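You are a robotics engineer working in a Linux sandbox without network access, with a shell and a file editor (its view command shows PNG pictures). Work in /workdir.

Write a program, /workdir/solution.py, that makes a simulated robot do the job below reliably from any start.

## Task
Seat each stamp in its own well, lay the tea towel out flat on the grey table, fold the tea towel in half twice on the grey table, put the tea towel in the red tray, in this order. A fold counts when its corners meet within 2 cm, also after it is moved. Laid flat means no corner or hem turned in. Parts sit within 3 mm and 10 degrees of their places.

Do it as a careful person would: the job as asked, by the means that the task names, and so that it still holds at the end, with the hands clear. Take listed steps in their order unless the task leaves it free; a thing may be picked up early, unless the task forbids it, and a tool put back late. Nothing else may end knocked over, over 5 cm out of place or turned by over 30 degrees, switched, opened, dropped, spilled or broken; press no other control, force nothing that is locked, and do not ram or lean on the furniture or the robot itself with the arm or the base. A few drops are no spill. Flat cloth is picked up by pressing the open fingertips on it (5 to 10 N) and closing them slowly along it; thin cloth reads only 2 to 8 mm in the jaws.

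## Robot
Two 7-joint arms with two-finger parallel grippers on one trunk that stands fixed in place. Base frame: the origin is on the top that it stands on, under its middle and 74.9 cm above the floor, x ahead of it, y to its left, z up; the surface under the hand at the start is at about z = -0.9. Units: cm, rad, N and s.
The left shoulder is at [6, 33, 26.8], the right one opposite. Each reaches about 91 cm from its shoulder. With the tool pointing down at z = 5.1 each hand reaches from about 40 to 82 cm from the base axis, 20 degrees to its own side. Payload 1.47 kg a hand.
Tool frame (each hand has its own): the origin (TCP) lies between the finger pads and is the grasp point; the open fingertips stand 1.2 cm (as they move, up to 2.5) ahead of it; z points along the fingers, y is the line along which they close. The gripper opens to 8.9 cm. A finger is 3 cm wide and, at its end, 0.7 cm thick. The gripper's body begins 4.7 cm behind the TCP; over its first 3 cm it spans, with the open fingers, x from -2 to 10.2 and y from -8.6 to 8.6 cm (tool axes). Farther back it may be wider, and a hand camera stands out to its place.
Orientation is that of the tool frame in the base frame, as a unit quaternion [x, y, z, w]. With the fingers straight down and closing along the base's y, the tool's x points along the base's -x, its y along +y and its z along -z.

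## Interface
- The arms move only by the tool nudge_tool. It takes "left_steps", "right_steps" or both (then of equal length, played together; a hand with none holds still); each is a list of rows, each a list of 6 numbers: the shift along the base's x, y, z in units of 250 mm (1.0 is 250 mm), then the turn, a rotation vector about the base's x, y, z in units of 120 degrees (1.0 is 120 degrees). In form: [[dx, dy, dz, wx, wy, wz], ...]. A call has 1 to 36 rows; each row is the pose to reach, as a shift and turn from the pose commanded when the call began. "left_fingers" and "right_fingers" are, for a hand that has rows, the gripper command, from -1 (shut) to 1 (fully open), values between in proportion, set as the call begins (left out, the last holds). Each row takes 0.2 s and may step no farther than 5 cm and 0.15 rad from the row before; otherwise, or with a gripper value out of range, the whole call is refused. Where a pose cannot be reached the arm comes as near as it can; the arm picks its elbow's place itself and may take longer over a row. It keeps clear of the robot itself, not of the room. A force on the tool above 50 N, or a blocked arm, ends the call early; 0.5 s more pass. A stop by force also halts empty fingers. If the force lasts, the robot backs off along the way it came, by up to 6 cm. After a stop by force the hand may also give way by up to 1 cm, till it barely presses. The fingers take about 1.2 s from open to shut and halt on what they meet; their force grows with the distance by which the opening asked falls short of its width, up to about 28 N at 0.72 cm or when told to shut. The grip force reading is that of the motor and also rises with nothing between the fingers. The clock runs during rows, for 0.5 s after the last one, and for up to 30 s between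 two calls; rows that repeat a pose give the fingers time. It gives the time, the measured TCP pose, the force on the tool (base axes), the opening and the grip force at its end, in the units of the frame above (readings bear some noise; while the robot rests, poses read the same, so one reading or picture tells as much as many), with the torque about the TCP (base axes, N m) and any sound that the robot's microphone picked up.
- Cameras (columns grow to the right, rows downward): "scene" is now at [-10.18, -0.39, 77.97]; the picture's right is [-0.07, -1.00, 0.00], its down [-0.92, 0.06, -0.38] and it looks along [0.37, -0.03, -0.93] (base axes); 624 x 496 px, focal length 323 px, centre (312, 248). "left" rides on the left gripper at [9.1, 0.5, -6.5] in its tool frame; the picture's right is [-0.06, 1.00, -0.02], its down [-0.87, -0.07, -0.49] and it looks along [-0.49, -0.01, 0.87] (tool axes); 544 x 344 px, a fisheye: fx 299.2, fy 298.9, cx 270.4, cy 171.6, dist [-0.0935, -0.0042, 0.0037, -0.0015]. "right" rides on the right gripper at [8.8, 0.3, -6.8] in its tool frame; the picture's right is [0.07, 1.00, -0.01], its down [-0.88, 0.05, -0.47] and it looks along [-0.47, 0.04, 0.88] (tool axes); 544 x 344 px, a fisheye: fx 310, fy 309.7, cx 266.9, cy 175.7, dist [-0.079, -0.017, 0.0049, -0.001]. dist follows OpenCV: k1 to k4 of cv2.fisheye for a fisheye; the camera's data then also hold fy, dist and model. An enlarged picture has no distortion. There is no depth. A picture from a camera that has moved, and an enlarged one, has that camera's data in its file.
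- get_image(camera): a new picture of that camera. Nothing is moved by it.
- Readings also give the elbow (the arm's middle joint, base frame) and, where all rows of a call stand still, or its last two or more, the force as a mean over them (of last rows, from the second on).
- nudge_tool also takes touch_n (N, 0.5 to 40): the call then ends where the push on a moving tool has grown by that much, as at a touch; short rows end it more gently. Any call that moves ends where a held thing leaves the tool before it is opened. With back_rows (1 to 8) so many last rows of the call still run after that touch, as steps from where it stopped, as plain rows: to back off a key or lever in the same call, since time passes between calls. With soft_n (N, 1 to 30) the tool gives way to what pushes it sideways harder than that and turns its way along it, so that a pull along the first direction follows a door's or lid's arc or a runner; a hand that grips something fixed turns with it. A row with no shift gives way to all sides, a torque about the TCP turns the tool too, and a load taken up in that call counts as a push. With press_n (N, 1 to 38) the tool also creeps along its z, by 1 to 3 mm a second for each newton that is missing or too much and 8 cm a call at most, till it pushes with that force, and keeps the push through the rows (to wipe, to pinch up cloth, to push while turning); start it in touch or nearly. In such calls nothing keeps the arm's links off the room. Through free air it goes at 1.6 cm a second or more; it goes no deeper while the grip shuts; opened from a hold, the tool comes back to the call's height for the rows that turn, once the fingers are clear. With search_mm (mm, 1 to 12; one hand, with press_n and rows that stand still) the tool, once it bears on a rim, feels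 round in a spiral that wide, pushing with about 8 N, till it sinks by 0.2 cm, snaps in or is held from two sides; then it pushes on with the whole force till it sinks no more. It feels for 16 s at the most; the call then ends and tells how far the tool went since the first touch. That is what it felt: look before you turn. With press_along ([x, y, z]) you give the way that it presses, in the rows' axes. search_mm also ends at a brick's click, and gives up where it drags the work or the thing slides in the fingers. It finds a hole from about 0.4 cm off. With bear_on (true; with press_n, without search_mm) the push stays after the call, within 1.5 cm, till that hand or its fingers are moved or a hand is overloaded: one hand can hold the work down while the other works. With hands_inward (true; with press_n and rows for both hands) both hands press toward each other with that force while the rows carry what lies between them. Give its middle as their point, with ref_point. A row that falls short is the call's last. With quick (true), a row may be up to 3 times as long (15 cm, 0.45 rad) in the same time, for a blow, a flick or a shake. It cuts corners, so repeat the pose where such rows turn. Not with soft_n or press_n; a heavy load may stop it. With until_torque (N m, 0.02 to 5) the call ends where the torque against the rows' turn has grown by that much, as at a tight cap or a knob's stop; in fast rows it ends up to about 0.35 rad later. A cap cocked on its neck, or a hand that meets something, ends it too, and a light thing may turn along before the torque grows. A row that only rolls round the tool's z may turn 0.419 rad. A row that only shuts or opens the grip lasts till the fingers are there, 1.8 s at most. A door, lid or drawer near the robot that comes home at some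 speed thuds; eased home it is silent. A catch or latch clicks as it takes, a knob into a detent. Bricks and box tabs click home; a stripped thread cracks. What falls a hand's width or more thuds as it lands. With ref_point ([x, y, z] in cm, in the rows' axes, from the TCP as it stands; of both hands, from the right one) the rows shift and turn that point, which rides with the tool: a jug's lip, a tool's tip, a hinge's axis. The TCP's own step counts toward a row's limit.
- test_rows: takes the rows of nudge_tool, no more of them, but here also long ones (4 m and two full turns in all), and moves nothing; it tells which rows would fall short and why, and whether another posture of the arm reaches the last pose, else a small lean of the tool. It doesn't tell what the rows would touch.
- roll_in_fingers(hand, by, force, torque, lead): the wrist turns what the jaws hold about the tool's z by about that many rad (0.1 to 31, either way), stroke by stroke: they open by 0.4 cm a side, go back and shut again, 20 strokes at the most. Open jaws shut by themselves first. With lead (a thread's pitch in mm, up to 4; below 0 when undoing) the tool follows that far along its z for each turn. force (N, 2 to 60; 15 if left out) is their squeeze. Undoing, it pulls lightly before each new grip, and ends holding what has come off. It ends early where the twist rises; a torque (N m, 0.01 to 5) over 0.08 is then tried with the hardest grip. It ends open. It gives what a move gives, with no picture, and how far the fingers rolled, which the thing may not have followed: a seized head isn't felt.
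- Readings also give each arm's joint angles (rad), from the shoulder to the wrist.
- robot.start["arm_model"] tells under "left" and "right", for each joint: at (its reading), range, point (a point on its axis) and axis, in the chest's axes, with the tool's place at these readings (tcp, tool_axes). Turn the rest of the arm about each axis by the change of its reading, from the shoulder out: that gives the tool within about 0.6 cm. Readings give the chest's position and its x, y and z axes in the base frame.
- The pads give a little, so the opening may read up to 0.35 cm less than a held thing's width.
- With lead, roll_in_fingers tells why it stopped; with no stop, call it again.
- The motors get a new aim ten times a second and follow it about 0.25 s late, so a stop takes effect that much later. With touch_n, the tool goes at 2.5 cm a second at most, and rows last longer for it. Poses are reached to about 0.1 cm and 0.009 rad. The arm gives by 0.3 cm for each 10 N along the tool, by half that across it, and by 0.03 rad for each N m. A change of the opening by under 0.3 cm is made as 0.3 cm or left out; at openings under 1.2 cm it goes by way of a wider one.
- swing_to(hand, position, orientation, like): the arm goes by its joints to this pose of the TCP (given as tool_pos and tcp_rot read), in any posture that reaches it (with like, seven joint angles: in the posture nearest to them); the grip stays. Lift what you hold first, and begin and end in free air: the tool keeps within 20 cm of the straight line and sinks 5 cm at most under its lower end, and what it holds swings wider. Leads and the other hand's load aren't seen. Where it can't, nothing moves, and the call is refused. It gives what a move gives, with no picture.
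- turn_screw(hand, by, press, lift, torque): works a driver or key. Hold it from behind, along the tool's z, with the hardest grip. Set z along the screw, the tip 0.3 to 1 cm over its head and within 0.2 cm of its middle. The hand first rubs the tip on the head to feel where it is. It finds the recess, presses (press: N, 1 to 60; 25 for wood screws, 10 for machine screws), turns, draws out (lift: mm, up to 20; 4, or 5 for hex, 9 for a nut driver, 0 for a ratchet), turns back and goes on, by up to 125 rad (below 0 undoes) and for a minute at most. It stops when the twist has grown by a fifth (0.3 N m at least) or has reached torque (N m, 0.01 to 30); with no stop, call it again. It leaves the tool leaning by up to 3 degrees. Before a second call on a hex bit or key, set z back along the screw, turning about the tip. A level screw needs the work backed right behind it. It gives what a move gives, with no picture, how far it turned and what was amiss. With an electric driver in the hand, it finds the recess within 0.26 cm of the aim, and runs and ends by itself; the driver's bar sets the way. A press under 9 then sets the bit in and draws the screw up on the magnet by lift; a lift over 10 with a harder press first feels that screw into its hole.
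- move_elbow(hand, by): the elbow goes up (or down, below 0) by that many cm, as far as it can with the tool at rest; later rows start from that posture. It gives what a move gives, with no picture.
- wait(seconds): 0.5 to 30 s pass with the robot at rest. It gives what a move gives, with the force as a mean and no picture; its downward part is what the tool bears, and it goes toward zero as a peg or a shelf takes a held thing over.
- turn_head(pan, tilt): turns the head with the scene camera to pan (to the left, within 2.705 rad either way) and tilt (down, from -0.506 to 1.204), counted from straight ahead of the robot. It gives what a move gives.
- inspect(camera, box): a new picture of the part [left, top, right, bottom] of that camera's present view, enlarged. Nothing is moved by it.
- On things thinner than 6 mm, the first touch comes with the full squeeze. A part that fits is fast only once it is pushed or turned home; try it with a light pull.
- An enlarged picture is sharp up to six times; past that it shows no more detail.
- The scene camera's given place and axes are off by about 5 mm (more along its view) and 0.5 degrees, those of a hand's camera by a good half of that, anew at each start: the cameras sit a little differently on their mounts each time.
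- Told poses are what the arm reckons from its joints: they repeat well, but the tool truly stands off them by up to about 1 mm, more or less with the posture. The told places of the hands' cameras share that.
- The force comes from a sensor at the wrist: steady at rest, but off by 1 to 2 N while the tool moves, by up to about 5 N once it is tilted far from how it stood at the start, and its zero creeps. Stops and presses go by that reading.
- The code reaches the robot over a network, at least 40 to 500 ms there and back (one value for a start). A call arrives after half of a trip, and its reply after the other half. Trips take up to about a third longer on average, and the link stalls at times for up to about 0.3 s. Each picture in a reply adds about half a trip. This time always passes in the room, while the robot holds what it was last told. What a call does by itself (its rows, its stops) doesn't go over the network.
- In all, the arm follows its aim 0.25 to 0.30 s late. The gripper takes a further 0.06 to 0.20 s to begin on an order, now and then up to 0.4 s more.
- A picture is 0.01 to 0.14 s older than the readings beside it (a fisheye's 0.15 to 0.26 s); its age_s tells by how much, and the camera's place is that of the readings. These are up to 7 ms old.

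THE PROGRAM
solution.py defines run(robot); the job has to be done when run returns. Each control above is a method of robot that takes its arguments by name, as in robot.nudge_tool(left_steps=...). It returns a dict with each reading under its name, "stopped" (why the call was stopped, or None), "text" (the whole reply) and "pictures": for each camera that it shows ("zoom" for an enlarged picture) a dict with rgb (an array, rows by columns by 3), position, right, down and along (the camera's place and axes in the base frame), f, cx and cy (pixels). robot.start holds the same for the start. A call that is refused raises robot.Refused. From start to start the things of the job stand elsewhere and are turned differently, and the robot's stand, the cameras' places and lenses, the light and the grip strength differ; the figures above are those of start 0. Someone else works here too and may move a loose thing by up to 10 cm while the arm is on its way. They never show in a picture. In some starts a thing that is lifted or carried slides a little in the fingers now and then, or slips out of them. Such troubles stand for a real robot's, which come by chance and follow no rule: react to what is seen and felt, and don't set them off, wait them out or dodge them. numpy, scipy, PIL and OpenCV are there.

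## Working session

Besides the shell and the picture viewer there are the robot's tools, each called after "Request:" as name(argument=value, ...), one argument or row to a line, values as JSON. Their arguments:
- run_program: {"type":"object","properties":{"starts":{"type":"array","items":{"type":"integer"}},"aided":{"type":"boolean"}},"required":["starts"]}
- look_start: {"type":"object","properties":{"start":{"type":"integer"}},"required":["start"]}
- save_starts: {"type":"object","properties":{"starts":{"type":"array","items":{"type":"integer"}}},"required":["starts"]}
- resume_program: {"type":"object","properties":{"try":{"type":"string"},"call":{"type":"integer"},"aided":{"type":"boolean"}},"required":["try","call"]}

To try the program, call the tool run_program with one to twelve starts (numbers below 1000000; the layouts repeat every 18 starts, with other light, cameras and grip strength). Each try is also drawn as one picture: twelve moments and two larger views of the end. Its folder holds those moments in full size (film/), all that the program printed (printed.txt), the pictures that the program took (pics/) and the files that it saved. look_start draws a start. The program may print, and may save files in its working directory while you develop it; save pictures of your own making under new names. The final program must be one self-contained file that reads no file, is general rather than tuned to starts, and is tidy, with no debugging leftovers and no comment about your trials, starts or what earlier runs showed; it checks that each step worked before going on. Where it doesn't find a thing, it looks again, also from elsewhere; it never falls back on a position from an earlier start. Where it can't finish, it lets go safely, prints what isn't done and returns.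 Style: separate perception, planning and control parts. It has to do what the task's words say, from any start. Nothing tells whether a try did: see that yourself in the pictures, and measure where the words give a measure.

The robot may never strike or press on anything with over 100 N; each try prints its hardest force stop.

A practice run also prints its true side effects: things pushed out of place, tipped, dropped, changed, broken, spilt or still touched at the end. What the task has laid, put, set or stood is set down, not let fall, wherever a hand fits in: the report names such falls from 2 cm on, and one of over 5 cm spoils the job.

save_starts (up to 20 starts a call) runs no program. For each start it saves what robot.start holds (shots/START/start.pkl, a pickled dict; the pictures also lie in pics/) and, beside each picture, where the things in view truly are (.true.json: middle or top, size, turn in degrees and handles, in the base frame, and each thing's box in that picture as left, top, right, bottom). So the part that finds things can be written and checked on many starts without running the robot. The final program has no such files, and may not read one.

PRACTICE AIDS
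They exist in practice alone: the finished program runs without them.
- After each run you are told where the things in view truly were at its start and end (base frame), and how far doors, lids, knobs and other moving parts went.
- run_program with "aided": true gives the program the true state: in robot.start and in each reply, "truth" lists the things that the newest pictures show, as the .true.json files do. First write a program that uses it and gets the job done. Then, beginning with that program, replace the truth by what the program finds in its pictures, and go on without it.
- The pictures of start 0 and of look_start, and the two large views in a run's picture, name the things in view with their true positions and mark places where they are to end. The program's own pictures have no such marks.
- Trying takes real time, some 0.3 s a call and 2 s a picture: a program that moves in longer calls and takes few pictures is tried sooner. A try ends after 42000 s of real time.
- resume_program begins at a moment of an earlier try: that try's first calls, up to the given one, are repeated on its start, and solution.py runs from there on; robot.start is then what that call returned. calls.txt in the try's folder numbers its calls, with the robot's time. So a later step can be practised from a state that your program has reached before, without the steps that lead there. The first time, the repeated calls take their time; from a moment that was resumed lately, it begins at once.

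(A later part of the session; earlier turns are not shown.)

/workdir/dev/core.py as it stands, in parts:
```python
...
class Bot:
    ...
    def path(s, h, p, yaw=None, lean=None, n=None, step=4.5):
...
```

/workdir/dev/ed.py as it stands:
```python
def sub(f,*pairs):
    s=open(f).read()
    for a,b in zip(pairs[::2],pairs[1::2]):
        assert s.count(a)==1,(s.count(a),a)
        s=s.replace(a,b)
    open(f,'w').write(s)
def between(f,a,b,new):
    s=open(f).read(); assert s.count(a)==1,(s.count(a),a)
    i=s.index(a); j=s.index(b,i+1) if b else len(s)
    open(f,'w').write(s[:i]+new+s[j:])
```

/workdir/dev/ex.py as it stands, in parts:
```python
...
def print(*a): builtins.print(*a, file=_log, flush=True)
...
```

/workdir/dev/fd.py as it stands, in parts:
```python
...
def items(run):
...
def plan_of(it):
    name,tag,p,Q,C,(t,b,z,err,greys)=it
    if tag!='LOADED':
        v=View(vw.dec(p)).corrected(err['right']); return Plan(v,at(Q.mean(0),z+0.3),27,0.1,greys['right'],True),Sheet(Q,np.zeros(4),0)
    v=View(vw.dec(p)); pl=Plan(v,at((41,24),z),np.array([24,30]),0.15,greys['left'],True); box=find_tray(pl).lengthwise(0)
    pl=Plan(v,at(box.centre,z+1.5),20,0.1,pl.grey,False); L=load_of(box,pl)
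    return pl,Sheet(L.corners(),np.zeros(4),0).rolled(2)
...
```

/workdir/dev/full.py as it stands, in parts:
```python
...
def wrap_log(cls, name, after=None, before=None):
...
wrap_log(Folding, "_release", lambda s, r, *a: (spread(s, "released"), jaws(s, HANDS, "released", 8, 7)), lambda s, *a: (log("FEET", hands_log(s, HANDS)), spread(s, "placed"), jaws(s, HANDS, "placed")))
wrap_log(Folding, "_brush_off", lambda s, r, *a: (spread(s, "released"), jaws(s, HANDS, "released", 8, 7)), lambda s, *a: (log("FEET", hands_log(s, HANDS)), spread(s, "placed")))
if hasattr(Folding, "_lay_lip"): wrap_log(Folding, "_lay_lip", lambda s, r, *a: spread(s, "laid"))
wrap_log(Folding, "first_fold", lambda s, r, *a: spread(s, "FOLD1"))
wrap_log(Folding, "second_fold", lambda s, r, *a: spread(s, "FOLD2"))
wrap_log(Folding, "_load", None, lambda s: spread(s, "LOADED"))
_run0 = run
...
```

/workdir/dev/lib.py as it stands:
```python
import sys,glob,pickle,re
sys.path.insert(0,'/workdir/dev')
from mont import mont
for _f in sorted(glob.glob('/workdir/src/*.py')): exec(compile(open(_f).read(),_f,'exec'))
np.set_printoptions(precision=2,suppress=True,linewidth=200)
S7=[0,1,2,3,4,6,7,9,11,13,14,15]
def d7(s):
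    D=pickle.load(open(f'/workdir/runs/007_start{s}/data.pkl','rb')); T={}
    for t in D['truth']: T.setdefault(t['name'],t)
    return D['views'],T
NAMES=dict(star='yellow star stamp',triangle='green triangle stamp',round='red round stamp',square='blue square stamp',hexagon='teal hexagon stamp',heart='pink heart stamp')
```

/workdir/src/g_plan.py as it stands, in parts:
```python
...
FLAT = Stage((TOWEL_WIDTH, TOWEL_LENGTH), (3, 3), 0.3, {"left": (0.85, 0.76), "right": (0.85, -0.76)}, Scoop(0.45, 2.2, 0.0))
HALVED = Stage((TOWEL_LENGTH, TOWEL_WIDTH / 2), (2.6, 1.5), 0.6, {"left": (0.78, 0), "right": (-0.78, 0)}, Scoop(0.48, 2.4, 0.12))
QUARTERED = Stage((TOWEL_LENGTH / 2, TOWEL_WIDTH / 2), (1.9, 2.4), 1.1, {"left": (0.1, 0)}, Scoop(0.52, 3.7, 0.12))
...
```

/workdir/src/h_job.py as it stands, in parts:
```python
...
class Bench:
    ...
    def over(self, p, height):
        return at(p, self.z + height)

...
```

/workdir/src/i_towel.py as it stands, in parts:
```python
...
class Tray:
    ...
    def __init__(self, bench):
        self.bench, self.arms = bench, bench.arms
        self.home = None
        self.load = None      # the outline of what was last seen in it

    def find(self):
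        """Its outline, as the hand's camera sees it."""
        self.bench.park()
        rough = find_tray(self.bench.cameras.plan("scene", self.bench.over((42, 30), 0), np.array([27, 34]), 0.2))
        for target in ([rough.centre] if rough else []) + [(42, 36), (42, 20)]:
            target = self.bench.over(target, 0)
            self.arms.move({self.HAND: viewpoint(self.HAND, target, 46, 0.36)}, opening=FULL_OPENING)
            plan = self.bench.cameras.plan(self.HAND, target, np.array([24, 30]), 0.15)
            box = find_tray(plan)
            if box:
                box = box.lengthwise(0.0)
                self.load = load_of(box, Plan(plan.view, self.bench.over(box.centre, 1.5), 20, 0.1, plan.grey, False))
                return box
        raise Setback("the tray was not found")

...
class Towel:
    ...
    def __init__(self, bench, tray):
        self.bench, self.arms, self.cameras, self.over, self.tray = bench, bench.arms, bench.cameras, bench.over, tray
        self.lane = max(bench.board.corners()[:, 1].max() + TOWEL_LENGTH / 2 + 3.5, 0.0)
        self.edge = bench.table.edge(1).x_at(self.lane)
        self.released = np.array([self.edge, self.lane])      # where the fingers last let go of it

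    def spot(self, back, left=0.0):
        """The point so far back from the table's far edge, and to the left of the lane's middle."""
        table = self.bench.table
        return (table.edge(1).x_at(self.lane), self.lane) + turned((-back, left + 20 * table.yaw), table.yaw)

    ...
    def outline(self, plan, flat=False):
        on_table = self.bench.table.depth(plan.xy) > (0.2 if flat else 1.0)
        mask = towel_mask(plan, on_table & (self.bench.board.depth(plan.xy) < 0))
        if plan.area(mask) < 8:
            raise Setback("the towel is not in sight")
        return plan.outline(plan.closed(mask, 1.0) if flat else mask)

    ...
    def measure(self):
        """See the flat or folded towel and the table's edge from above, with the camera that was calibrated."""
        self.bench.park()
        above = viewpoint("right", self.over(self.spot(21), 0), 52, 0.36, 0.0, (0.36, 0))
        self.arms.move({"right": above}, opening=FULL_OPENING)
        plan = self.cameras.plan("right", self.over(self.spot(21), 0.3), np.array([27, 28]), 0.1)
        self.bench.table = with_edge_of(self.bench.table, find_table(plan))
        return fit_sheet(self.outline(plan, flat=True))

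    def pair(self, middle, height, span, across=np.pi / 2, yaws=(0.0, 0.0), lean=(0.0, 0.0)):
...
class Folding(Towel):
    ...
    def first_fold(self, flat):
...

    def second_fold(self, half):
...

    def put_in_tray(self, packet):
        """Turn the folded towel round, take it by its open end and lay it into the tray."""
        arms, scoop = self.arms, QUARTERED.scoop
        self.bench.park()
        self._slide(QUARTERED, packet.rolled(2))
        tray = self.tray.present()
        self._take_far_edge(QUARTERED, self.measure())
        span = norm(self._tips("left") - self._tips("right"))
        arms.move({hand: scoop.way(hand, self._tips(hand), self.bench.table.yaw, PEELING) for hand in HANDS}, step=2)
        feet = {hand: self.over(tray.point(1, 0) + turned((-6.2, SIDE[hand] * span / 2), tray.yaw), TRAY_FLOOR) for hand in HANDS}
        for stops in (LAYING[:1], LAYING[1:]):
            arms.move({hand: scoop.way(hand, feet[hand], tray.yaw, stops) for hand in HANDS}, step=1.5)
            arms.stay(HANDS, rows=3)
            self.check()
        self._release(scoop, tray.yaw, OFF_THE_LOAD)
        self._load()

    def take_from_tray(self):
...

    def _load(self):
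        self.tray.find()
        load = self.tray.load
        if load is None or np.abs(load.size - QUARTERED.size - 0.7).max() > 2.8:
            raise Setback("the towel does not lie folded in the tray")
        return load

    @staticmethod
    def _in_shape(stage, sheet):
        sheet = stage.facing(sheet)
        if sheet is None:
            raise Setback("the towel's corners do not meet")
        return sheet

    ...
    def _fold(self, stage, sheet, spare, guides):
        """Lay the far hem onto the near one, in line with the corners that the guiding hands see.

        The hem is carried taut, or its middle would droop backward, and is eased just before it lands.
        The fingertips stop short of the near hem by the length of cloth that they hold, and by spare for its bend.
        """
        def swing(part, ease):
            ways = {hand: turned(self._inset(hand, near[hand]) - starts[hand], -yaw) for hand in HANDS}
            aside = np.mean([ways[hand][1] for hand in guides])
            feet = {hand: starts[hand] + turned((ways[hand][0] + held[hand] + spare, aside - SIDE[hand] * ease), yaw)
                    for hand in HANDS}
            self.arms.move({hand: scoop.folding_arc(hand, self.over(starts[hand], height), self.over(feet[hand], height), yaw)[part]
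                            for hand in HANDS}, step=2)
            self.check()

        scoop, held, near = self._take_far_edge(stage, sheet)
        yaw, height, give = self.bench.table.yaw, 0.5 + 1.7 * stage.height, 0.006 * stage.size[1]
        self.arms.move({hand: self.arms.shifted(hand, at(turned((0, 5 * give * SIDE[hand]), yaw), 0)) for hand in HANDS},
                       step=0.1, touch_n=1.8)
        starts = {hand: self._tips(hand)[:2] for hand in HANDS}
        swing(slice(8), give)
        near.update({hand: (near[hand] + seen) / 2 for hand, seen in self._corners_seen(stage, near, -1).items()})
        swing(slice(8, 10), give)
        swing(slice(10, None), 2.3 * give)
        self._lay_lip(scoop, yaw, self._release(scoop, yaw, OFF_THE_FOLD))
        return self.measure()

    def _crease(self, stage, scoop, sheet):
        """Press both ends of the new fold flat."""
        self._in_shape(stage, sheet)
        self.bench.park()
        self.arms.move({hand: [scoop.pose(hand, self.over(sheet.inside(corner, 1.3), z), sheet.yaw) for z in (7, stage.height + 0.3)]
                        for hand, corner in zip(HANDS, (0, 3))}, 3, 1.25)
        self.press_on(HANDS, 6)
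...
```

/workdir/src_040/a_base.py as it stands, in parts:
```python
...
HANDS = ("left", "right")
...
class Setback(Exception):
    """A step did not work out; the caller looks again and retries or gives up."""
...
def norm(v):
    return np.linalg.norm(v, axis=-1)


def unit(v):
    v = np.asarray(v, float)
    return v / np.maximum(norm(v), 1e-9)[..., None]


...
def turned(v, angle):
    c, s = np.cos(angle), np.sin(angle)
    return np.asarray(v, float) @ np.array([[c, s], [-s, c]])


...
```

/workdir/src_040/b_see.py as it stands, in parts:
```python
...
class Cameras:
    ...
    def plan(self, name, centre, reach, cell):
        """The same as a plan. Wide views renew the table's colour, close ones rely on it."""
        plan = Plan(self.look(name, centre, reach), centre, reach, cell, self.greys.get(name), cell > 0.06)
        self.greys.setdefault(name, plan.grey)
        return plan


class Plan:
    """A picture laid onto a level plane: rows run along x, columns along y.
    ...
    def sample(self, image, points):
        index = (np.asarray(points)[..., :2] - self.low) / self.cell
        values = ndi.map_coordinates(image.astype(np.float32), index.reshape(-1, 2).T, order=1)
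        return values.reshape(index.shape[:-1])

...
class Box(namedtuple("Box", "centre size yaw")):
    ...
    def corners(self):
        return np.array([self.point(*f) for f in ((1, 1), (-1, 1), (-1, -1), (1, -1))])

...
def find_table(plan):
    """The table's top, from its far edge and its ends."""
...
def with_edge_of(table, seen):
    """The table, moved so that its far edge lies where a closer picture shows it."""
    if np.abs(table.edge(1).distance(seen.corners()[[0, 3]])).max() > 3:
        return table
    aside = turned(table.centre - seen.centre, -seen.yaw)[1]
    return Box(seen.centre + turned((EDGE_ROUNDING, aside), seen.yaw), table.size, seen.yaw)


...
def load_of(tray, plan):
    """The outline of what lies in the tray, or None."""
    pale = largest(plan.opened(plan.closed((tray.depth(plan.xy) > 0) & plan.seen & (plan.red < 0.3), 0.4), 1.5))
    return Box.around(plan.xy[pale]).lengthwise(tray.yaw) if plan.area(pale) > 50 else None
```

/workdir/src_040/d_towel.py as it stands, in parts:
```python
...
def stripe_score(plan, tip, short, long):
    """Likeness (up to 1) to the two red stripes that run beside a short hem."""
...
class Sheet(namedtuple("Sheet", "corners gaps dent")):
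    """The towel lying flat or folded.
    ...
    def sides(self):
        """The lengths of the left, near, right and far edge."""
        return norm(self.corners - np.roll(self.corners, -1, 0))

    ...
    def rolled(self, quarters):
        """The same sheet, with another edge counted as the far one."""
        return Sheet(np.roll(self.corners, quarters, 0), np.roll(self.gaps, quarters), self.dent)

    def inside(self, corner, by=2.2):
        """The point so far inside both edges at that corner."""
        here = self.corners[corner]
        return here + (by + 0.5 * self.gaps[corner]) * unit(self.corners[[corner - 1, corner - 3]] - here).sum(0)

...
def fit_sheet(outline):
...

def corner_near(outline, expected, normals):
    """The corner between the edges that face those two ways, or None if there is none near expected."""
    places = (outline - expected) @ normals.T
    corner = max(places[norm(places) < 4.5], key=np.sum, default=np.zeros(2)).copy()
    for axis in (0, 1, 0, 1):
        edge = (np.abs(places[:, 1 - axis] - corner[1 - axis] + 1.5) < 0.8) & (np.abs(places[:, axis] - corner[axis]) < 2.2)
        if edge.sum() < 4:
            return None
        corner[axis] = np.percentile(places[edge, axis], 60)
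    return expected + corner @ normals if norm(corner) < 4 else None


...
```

View /workdir/out/m.png

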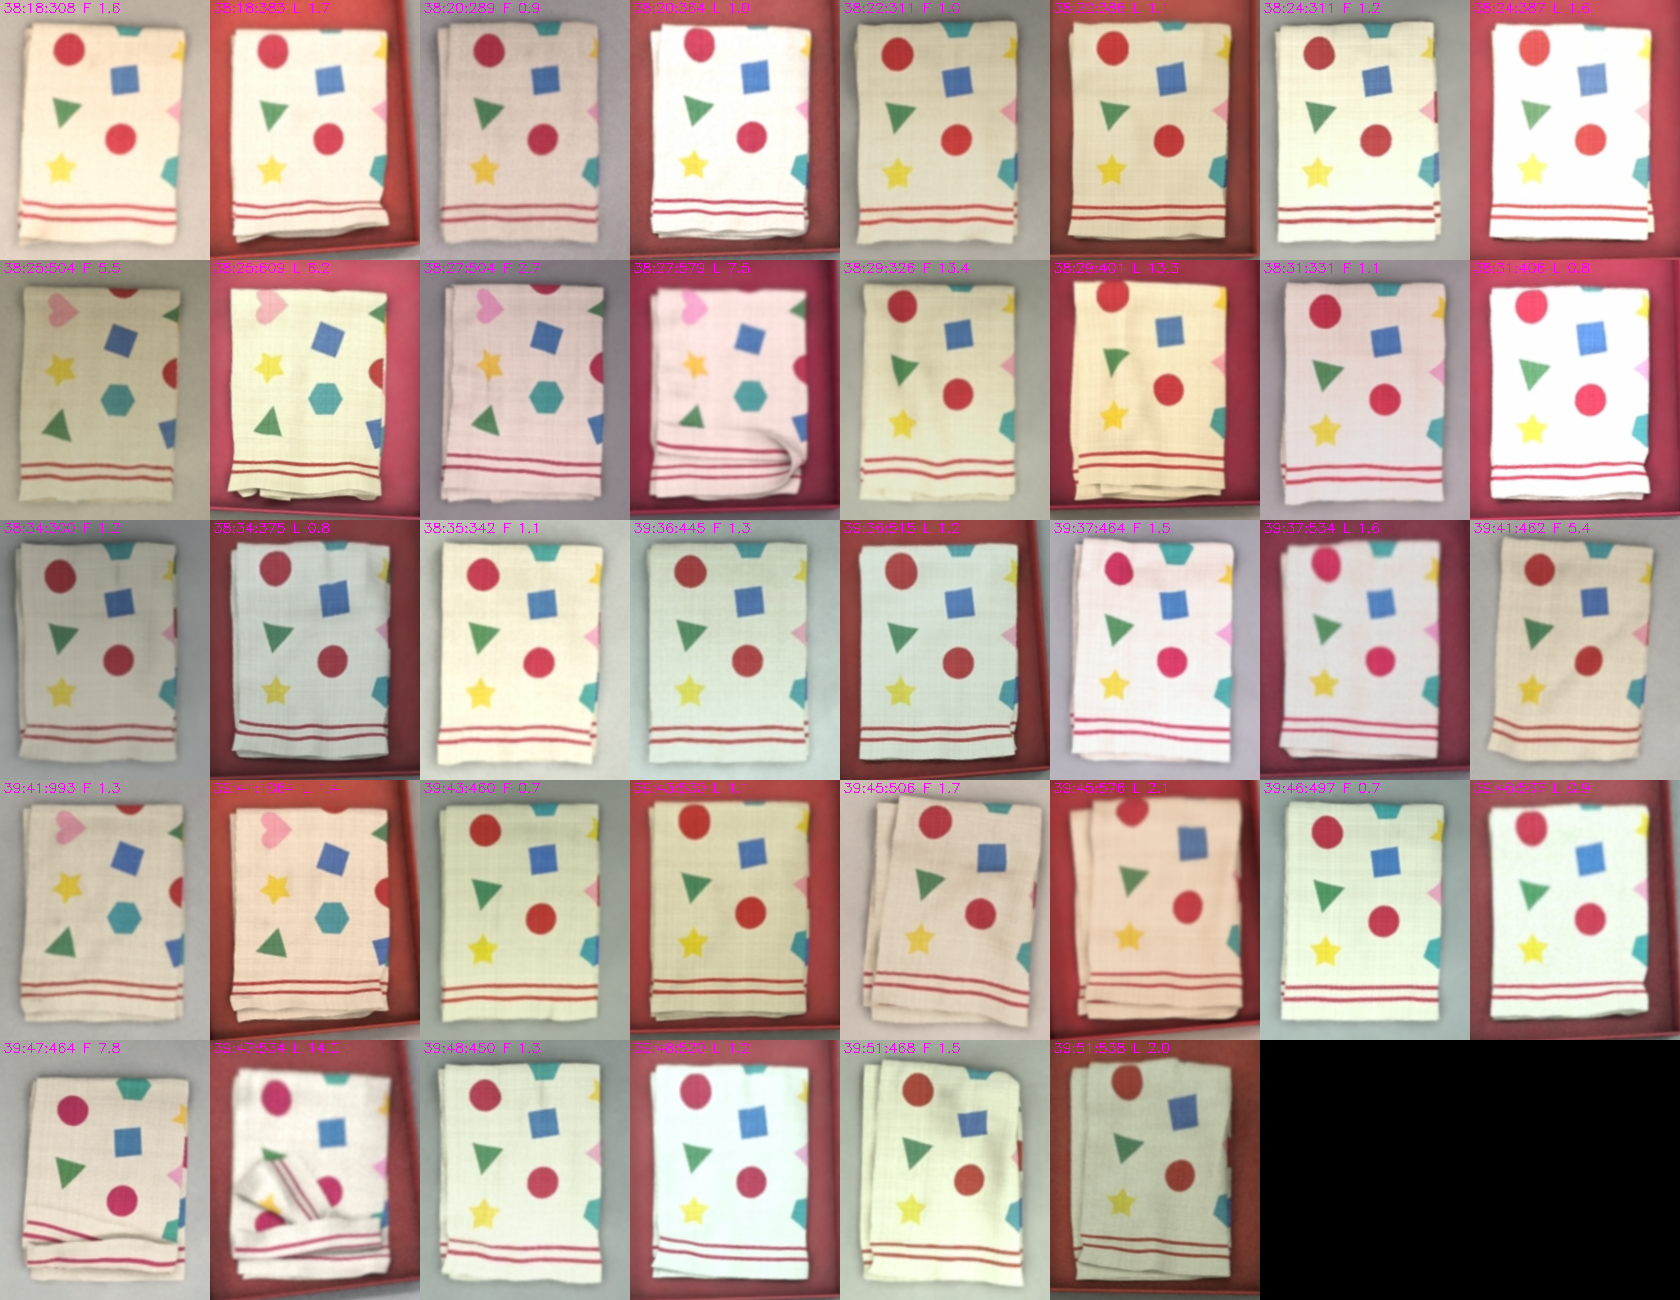

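```bash
cd /workdir; cat > dev/t40.py <<'E'
from fd import *
def stripes(plan,sheet):
    across=unit(sheet.corners[2]-sheet.corners[1]); inward=turned(across,np.pi/2)
    return [max(stripe_score(plan,sheet.corners[1]+a*across+s*inward,across,inward) for s in (-0.3,0.7)) for a in (1.2,4.5,8,11.5)]
def printrow(plan,sheet):
    across=unit(sheet.corners[2]-sheet.corners[1]); inward=turned(across,np.pi/2)
    P=sheet.corners[1]+np.arange(0,9,0.1)[:,None,None]*inward+np.linspace(4.5,sheet.sides[1]-4.5,340)[:,None]*across
    ink=plan.sample(np.hypot(plan.yellow-0.12,plan.red)>0.2,P)>0.5
    return [np.argmax(part.sum(1)>3)*0.1 for part in np.split(ink,2,1)], [np.argmax(part.sum(1)>3)*0.1 for part in (ink[:,:55],ink[:,-55:])]
for run in sys.argv[2:]:
    for it in items(run):
        if it[1] not in sys.argv[1].split(','): continue
        pl,sh=plan_of(it); C=it[4]
        if it[1] in('FOLD1','FLAT'):
            print(it[0],it[1],np.round([norm(C[0]-C[3]),norm(C[1]-C[2])],1),np.round(printrow(pl,sh),1).tolist(), np.round(printrow(pl,sh.rolled(2)),1).tolist() if it[1]=='FLAT' else '')
        else: print(it[0],it[1][0],'%.1f'%norm(C-C[:,None]).max(),np.round(stripes(pl,sh),2),end=' | ')
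E
python3 dev/t40.py FOLD2,LOADED 38 39; echo; python3 dev/t40.py FOLD1 38 39; python3 dev/fd.py FOLD1 38 39
```

```text
38:18:308 F 1.6 [0.89 0.9  0.89 0.86] | 38:18:383 L 1.7 [0.88 0.91 0.84 0.35] | 38:20:289 F 0.9 [0.86 0.9  0.89 0.89] | 38:20:364 L 1.0 [0.9  0.87 0.9  0.88] | 38:22:311 F 1.0 [0.88 0.92 0.89 0.91] | 38:22:386 L 1.1 [0.93 0.92 0.92 0.92] | 38:24:311 F 1.2 [0.9  0.89 0.89 0.9 ] | 38:24:387 L 1.6 [0.89 0.88 0.88 0.89] | 38:25:504 F 5.5 [0.9  0.91 0.9  0.91] | 38:25:609 L 6.2 [0.85 0.91 0.89 0.78] | 38:27:504 F 2.7 [0.91 0.91 0.92 0.89] | 38:27:579 L 7.5 [0.59 0.89 0.81 0.67] | 38:29:326 F 13.4 [0.91 0.91 0.91 0.93] | 38:29:401 L 13.3 [0.9  0.92 0.92 0.91] | 38:31:331 F 1.1 [0.93 0.92 0.93 0.91] | 38:31:406 L 0.8 [0.91 0.9  0.92 0.89] | 38:34:300 F 1.2 [0.86 0.88 0.89 0.9 ] | 38:34:375 L 0.8 [0.92 0.89 0.92 0.9 ] | 38:35:342 F 1.1 [0.9  0.91 0.9  0.91] | 39:36:445 F 1.3 [0.9  0.9  0.9  0.91] | 39:36:515 L 1.2 [0.92 0.91 0.93 0.89] | 39:37:464 F 1.5 [0.92 0.89 0.91 0.92] | 39:37:534 L 1.6 [0.92 0.92 0.92 0.91] | 39:41:462 F 5.4 [0.86 0.89 0.91 0.9 ] | 39:41:993 F 1.3 [0.86 0.88 0.91 0.9 ] | 39:41:1064 L 1.4 [0.9  0.92 0.91 0.89] | 39:43:460 F 0.7 [0.91 0.92 0.92 0.92] | 39:43:530 L 1.1 [0.93 0.94 0.93 0.93] | 39:45:506 F 1.7 [0.88 0.91 0.9  0.88] | 39:45:576 L 2.1 [0.64 0.87 0.9  0.89] | 39:46:497 F 0.7 [0.94 0.93 0.93 0.93] | 39:46:567 L 0.9 [0.91 0.92 0.93 0.86] | 39:47:464 F 7.8 [0.23 0.39 0.64 0.57] | 39:47:534 L 14.0 [0.56 0.85 0.54 0.64] | 39:48:450 F 1.3 [0.83 0.89 0.92 0.91] | 39:48:520 L 1.2 [0.87 0.89 0.91 0.9 ] | 39:51:468 F 1.5 [0.86 0.87 0.91 0.89] | 39:51:538 L 2.0 [0.9  0.88 0.87 0.88] | 
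38:18:235 FOLD1 [1.7 1.8] [[2.1, 2.4], [2.1, 2.6]] 
38:20:217 FOLD1 [1.  0.5] [[2.0, 2.4], [2.3, 2.5]] 
38:22:239 FOLD1 [1.7 1.3] [[2.2, 2.4], [2.2, 2.4]] 
38:24:240 FOLD1 [0.4 0.4] [[2.1, 2.3], [2.2, 2.3]] 
38:25:433 FOLD1 [4.6 5.8] [[2.4, 2.2], [2.5, 2.3]] 
38:27:431 FOLD1 [2.6 1.5] [[2.4, 2.3], [2.4, 2.3]] 
38:29:254 FOLD1 [4.8 5.3] [[2.2, 2.4], [2.2, 2.5]] 
38:31:259 FOLD1 [1.7 0.9] [[2.2, 2.1], [2.2, 2.1]] 
38:34:229 FOLD1 [0.5 1.6] [[2.2, 2.4], [2.2, 2.7]] 
38:35:270 FOLD1 [0.4 0.3] [[2.2, 2.2], [2.3, 2.3]] 
39:36:372 FOLD1 [0.4 0.6] [[2.0, 2.4], [2.0, 2.5]] 
39:37:391 FOLD1 [2.1 0.2] [[2.1, 2.3], [2.1, 2.3]] 
39:41:387 FOLD1 [3.3 4.7] [[2.2, 2.4], [2.2, 7.4]] 
39:41:917 FOLD1 [1.  0.3] [[2.4, 2.4], [2.6, 2.5]] 
39:43:387 FOLD1 [0.6 0.4] [[2.1, 2.4], [2.1, 2.4]] 
39:45:431 FOLD1 [1.1 2. ] [[1.9, 1.9], [2.1, 2.0]] 
39:46:423 FOLD1 [0.5 0.2] [[2.1, 2.4], [2.1, 2.5]] 
39:47:392 FOLD1 [0.5 0.4] [[2.1, 2.3], [2.2, 2.4]] 
39:48:377 FOLD1 [0.5 0.5] [[2.2, 2.5], [2.2, 2.6]] 
39:51:394 FOLD1 [1.  1.3] [[2.1, 2.4], [2.3, 2.7]] 
```

View /workdir/out/m.png

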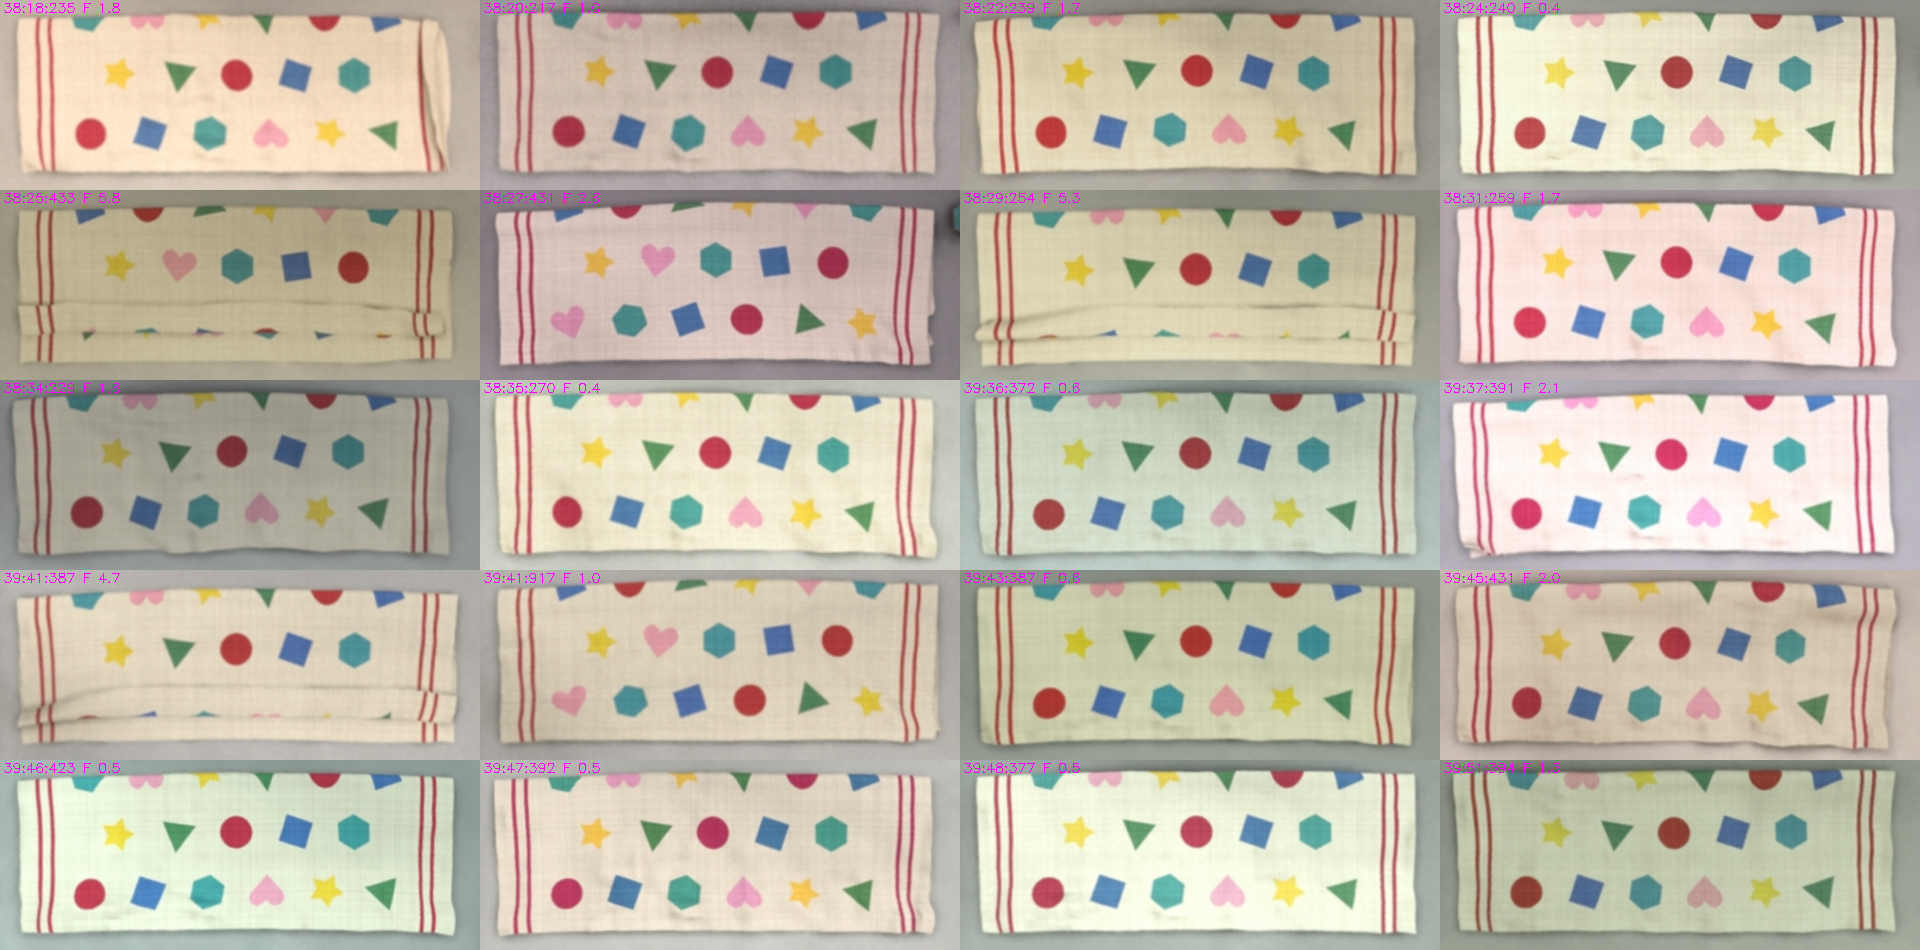

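```bash
cd /workdir; python3 - <<'E'
import sys; sys.path.insert(0,'dev')
from ed import *
sub('src/d_towel.py','''def corner_near(''','''def print_row_shows(plan, sheet):
    """Whether the row of figures beside the near long hem is in view all along; a hem that is turned back hides it."""
    row = np.linspace(sheet.inside(1, 4.3), sheet.inside(2, 4.3), 300)
    return plan.sample(np.hypot(plan.yellow - 0.12, plan.red) > 0.2, row).reshape(3, -1).mean(1).min() > 0.1


def stripes_show(plan, sheet):
    """Whether the top layer's stripes run beside the near edge at the near left corner."""
    short, long = unit(sheet.corners[[2, 0]] - sheet.corners[1])
    return max(stripe_score(plan, sheet.corners[1] + 1.5 * short + behind * long, short, long) for behind in (-0.3, 0.8)) > 0.7


def corner_near(''')
sub('src/i_towel.py','''        self.load = None      # the outline of what was last seen in it
''','''        self.plan = None      # of its inside, as last seen
        self.load = None      # the outline of what lay in it then
''','''                self.load = load_of(box, Plan(plan.view, self.bench.over(box.centre, 1.5), 20, 0.1, plan.grey, False))
''','''                self.plan = Plan(plan.view, self.bench.over(box.centre, 1.5), 20, 0.1, plan.grey, False)
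                self.load = load_of(box, self.plan)
''','''        self.released = np.array([self.edge, self.lane])      # where the fingers last let go of it
''','''        self.released = np.array([self.edge, self.lane])      # where the fingers last let go of it
        self.plan = None      # in which it was last measured
''','''        plan = self.cameras.plan("right", self.over(self.spot(21), 0.3), np.array([27, 28]), 0.1)
        self.bench.table = with_edge_of(self.bench.table, find_table(plan))
        return fit_sheet(self.outline(plan, flat=True))
''','''        self.plan = self.cameras.plan("right", self.over(self.spot(21), 0.3), np.array([27, 28]), 0.1)
        self.bench.table = with_edge_of(self.bench.table, find_table(self.plan))
        return fit_sheet(self.outline(self.plan, flat=True))
''','''        return self._crease(HALVED, FLAT.scoop, self._fold(FLAT, flat, -0.1, HANDS))
''','''        self._fold(FLAT, flat, -0.1, HANDS)
        return self._crease(HALVED, FLAT.scoop, print_row_shows)
''','''        return self._crease(QUARTERED, HALVED.scoop, self._fold(HALVED, half, 0.7, ["left"]))
''','''        self._fold(HALVED, half, 0.7, ["left"])
        return self._crease(QUARTERED, HALVED.scoop, stripes_show)
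''','''OFF_THE_FOLD))
        return self.measure()

    def _crease(self, stage, scoop, sheet):
        """Press both ends of the new fold flat."""
        self._in_shape(stage, sheet)
''','''OFF_THE_FOLD))

    def _crease(self, stage, scoop, hem_shows):
        """See that the new fold has come out well, and press both its ends flat."""
        sheet = self.measure()
        self._in_shape(stage, sheet)
        if not hem_shows(self.plan, sheet):
            raise Setback("the hem lies turned back")
''','''        self._load()
''','''        self._check_load()
''','''    def _load(self):
        self.tray.find()
        load = self.tray.load
        if load is None or np.abs(load.size - QUARTERED.size - 0.7).max() > 2.8:
            raise Setback("the towel does not lie folded in the tray")
        return load
''','''    def _check_load(self):
        self.tray.find()
        load = self.tray.load
        if not (load and np.abs(load.size - QUARTERED.size - 0.7).max() < 2.8
                and stripes_show(self.tray.plan, Sheet(load.corners(), np.zeros(4), 0.0).rolled(2))):
            raise Setback("the towel does not lie folded in the tray")
''')
sub('dev/full.py','wrap_log(Folding, "_load"','wrap_log(Folding, "_check_load"')
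between('dev/full.py','wrap_log(Folding, "_brush_off"','if hasattr','')
E
cat > dev/t40.py <<'E'
from fd import *
for run in sys.argv[1:]:
    for it in items(run):
        if it[1]=='FLAT': continue
        pl,sh=plan_of(it); C=it[4]
        ok,e=(print_row_shows(pl,sh),max(norm(C[0]-C[3]),norm(C[1]-C[2]))) if it[1]=='FOLD1' else (stripes_show(pl,sh),norm(C-C[:,None]).max())
        if not ok or e>2: print(it[0],it[1],ok,round(e,1))
E
python3 dev/t40.py 38 39; sh dev/b.sh dev/full.py dev/e23.py
```

```text
38:25:433 FOLD1 False 5.8
38:25:504 FOLD2 True 5.5
38:25:609 LOADED True 6.2
38:27:431 FOLD1 True 2.6
38:27:504 FOLD2 True 2.7
38:27:579 LOADED False 7.5
38:29:254 FOLD1 False 5.3
38:29:326 FOLD2 True 13.4
38:29:401 LOADED True 13.3
39:37:391 FOLD1 True 2.1
39:41:387 FOLD1 False 4.7
39:41:462 FOLD2 True 5.4
39:45:431 FOLD1 True 2.0
39:45:576 LOADED True 2.1
39:47:464 FOLD2 False 7.8
39:47:534 LOADED False 14.0
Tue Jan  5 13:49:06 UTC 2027
```

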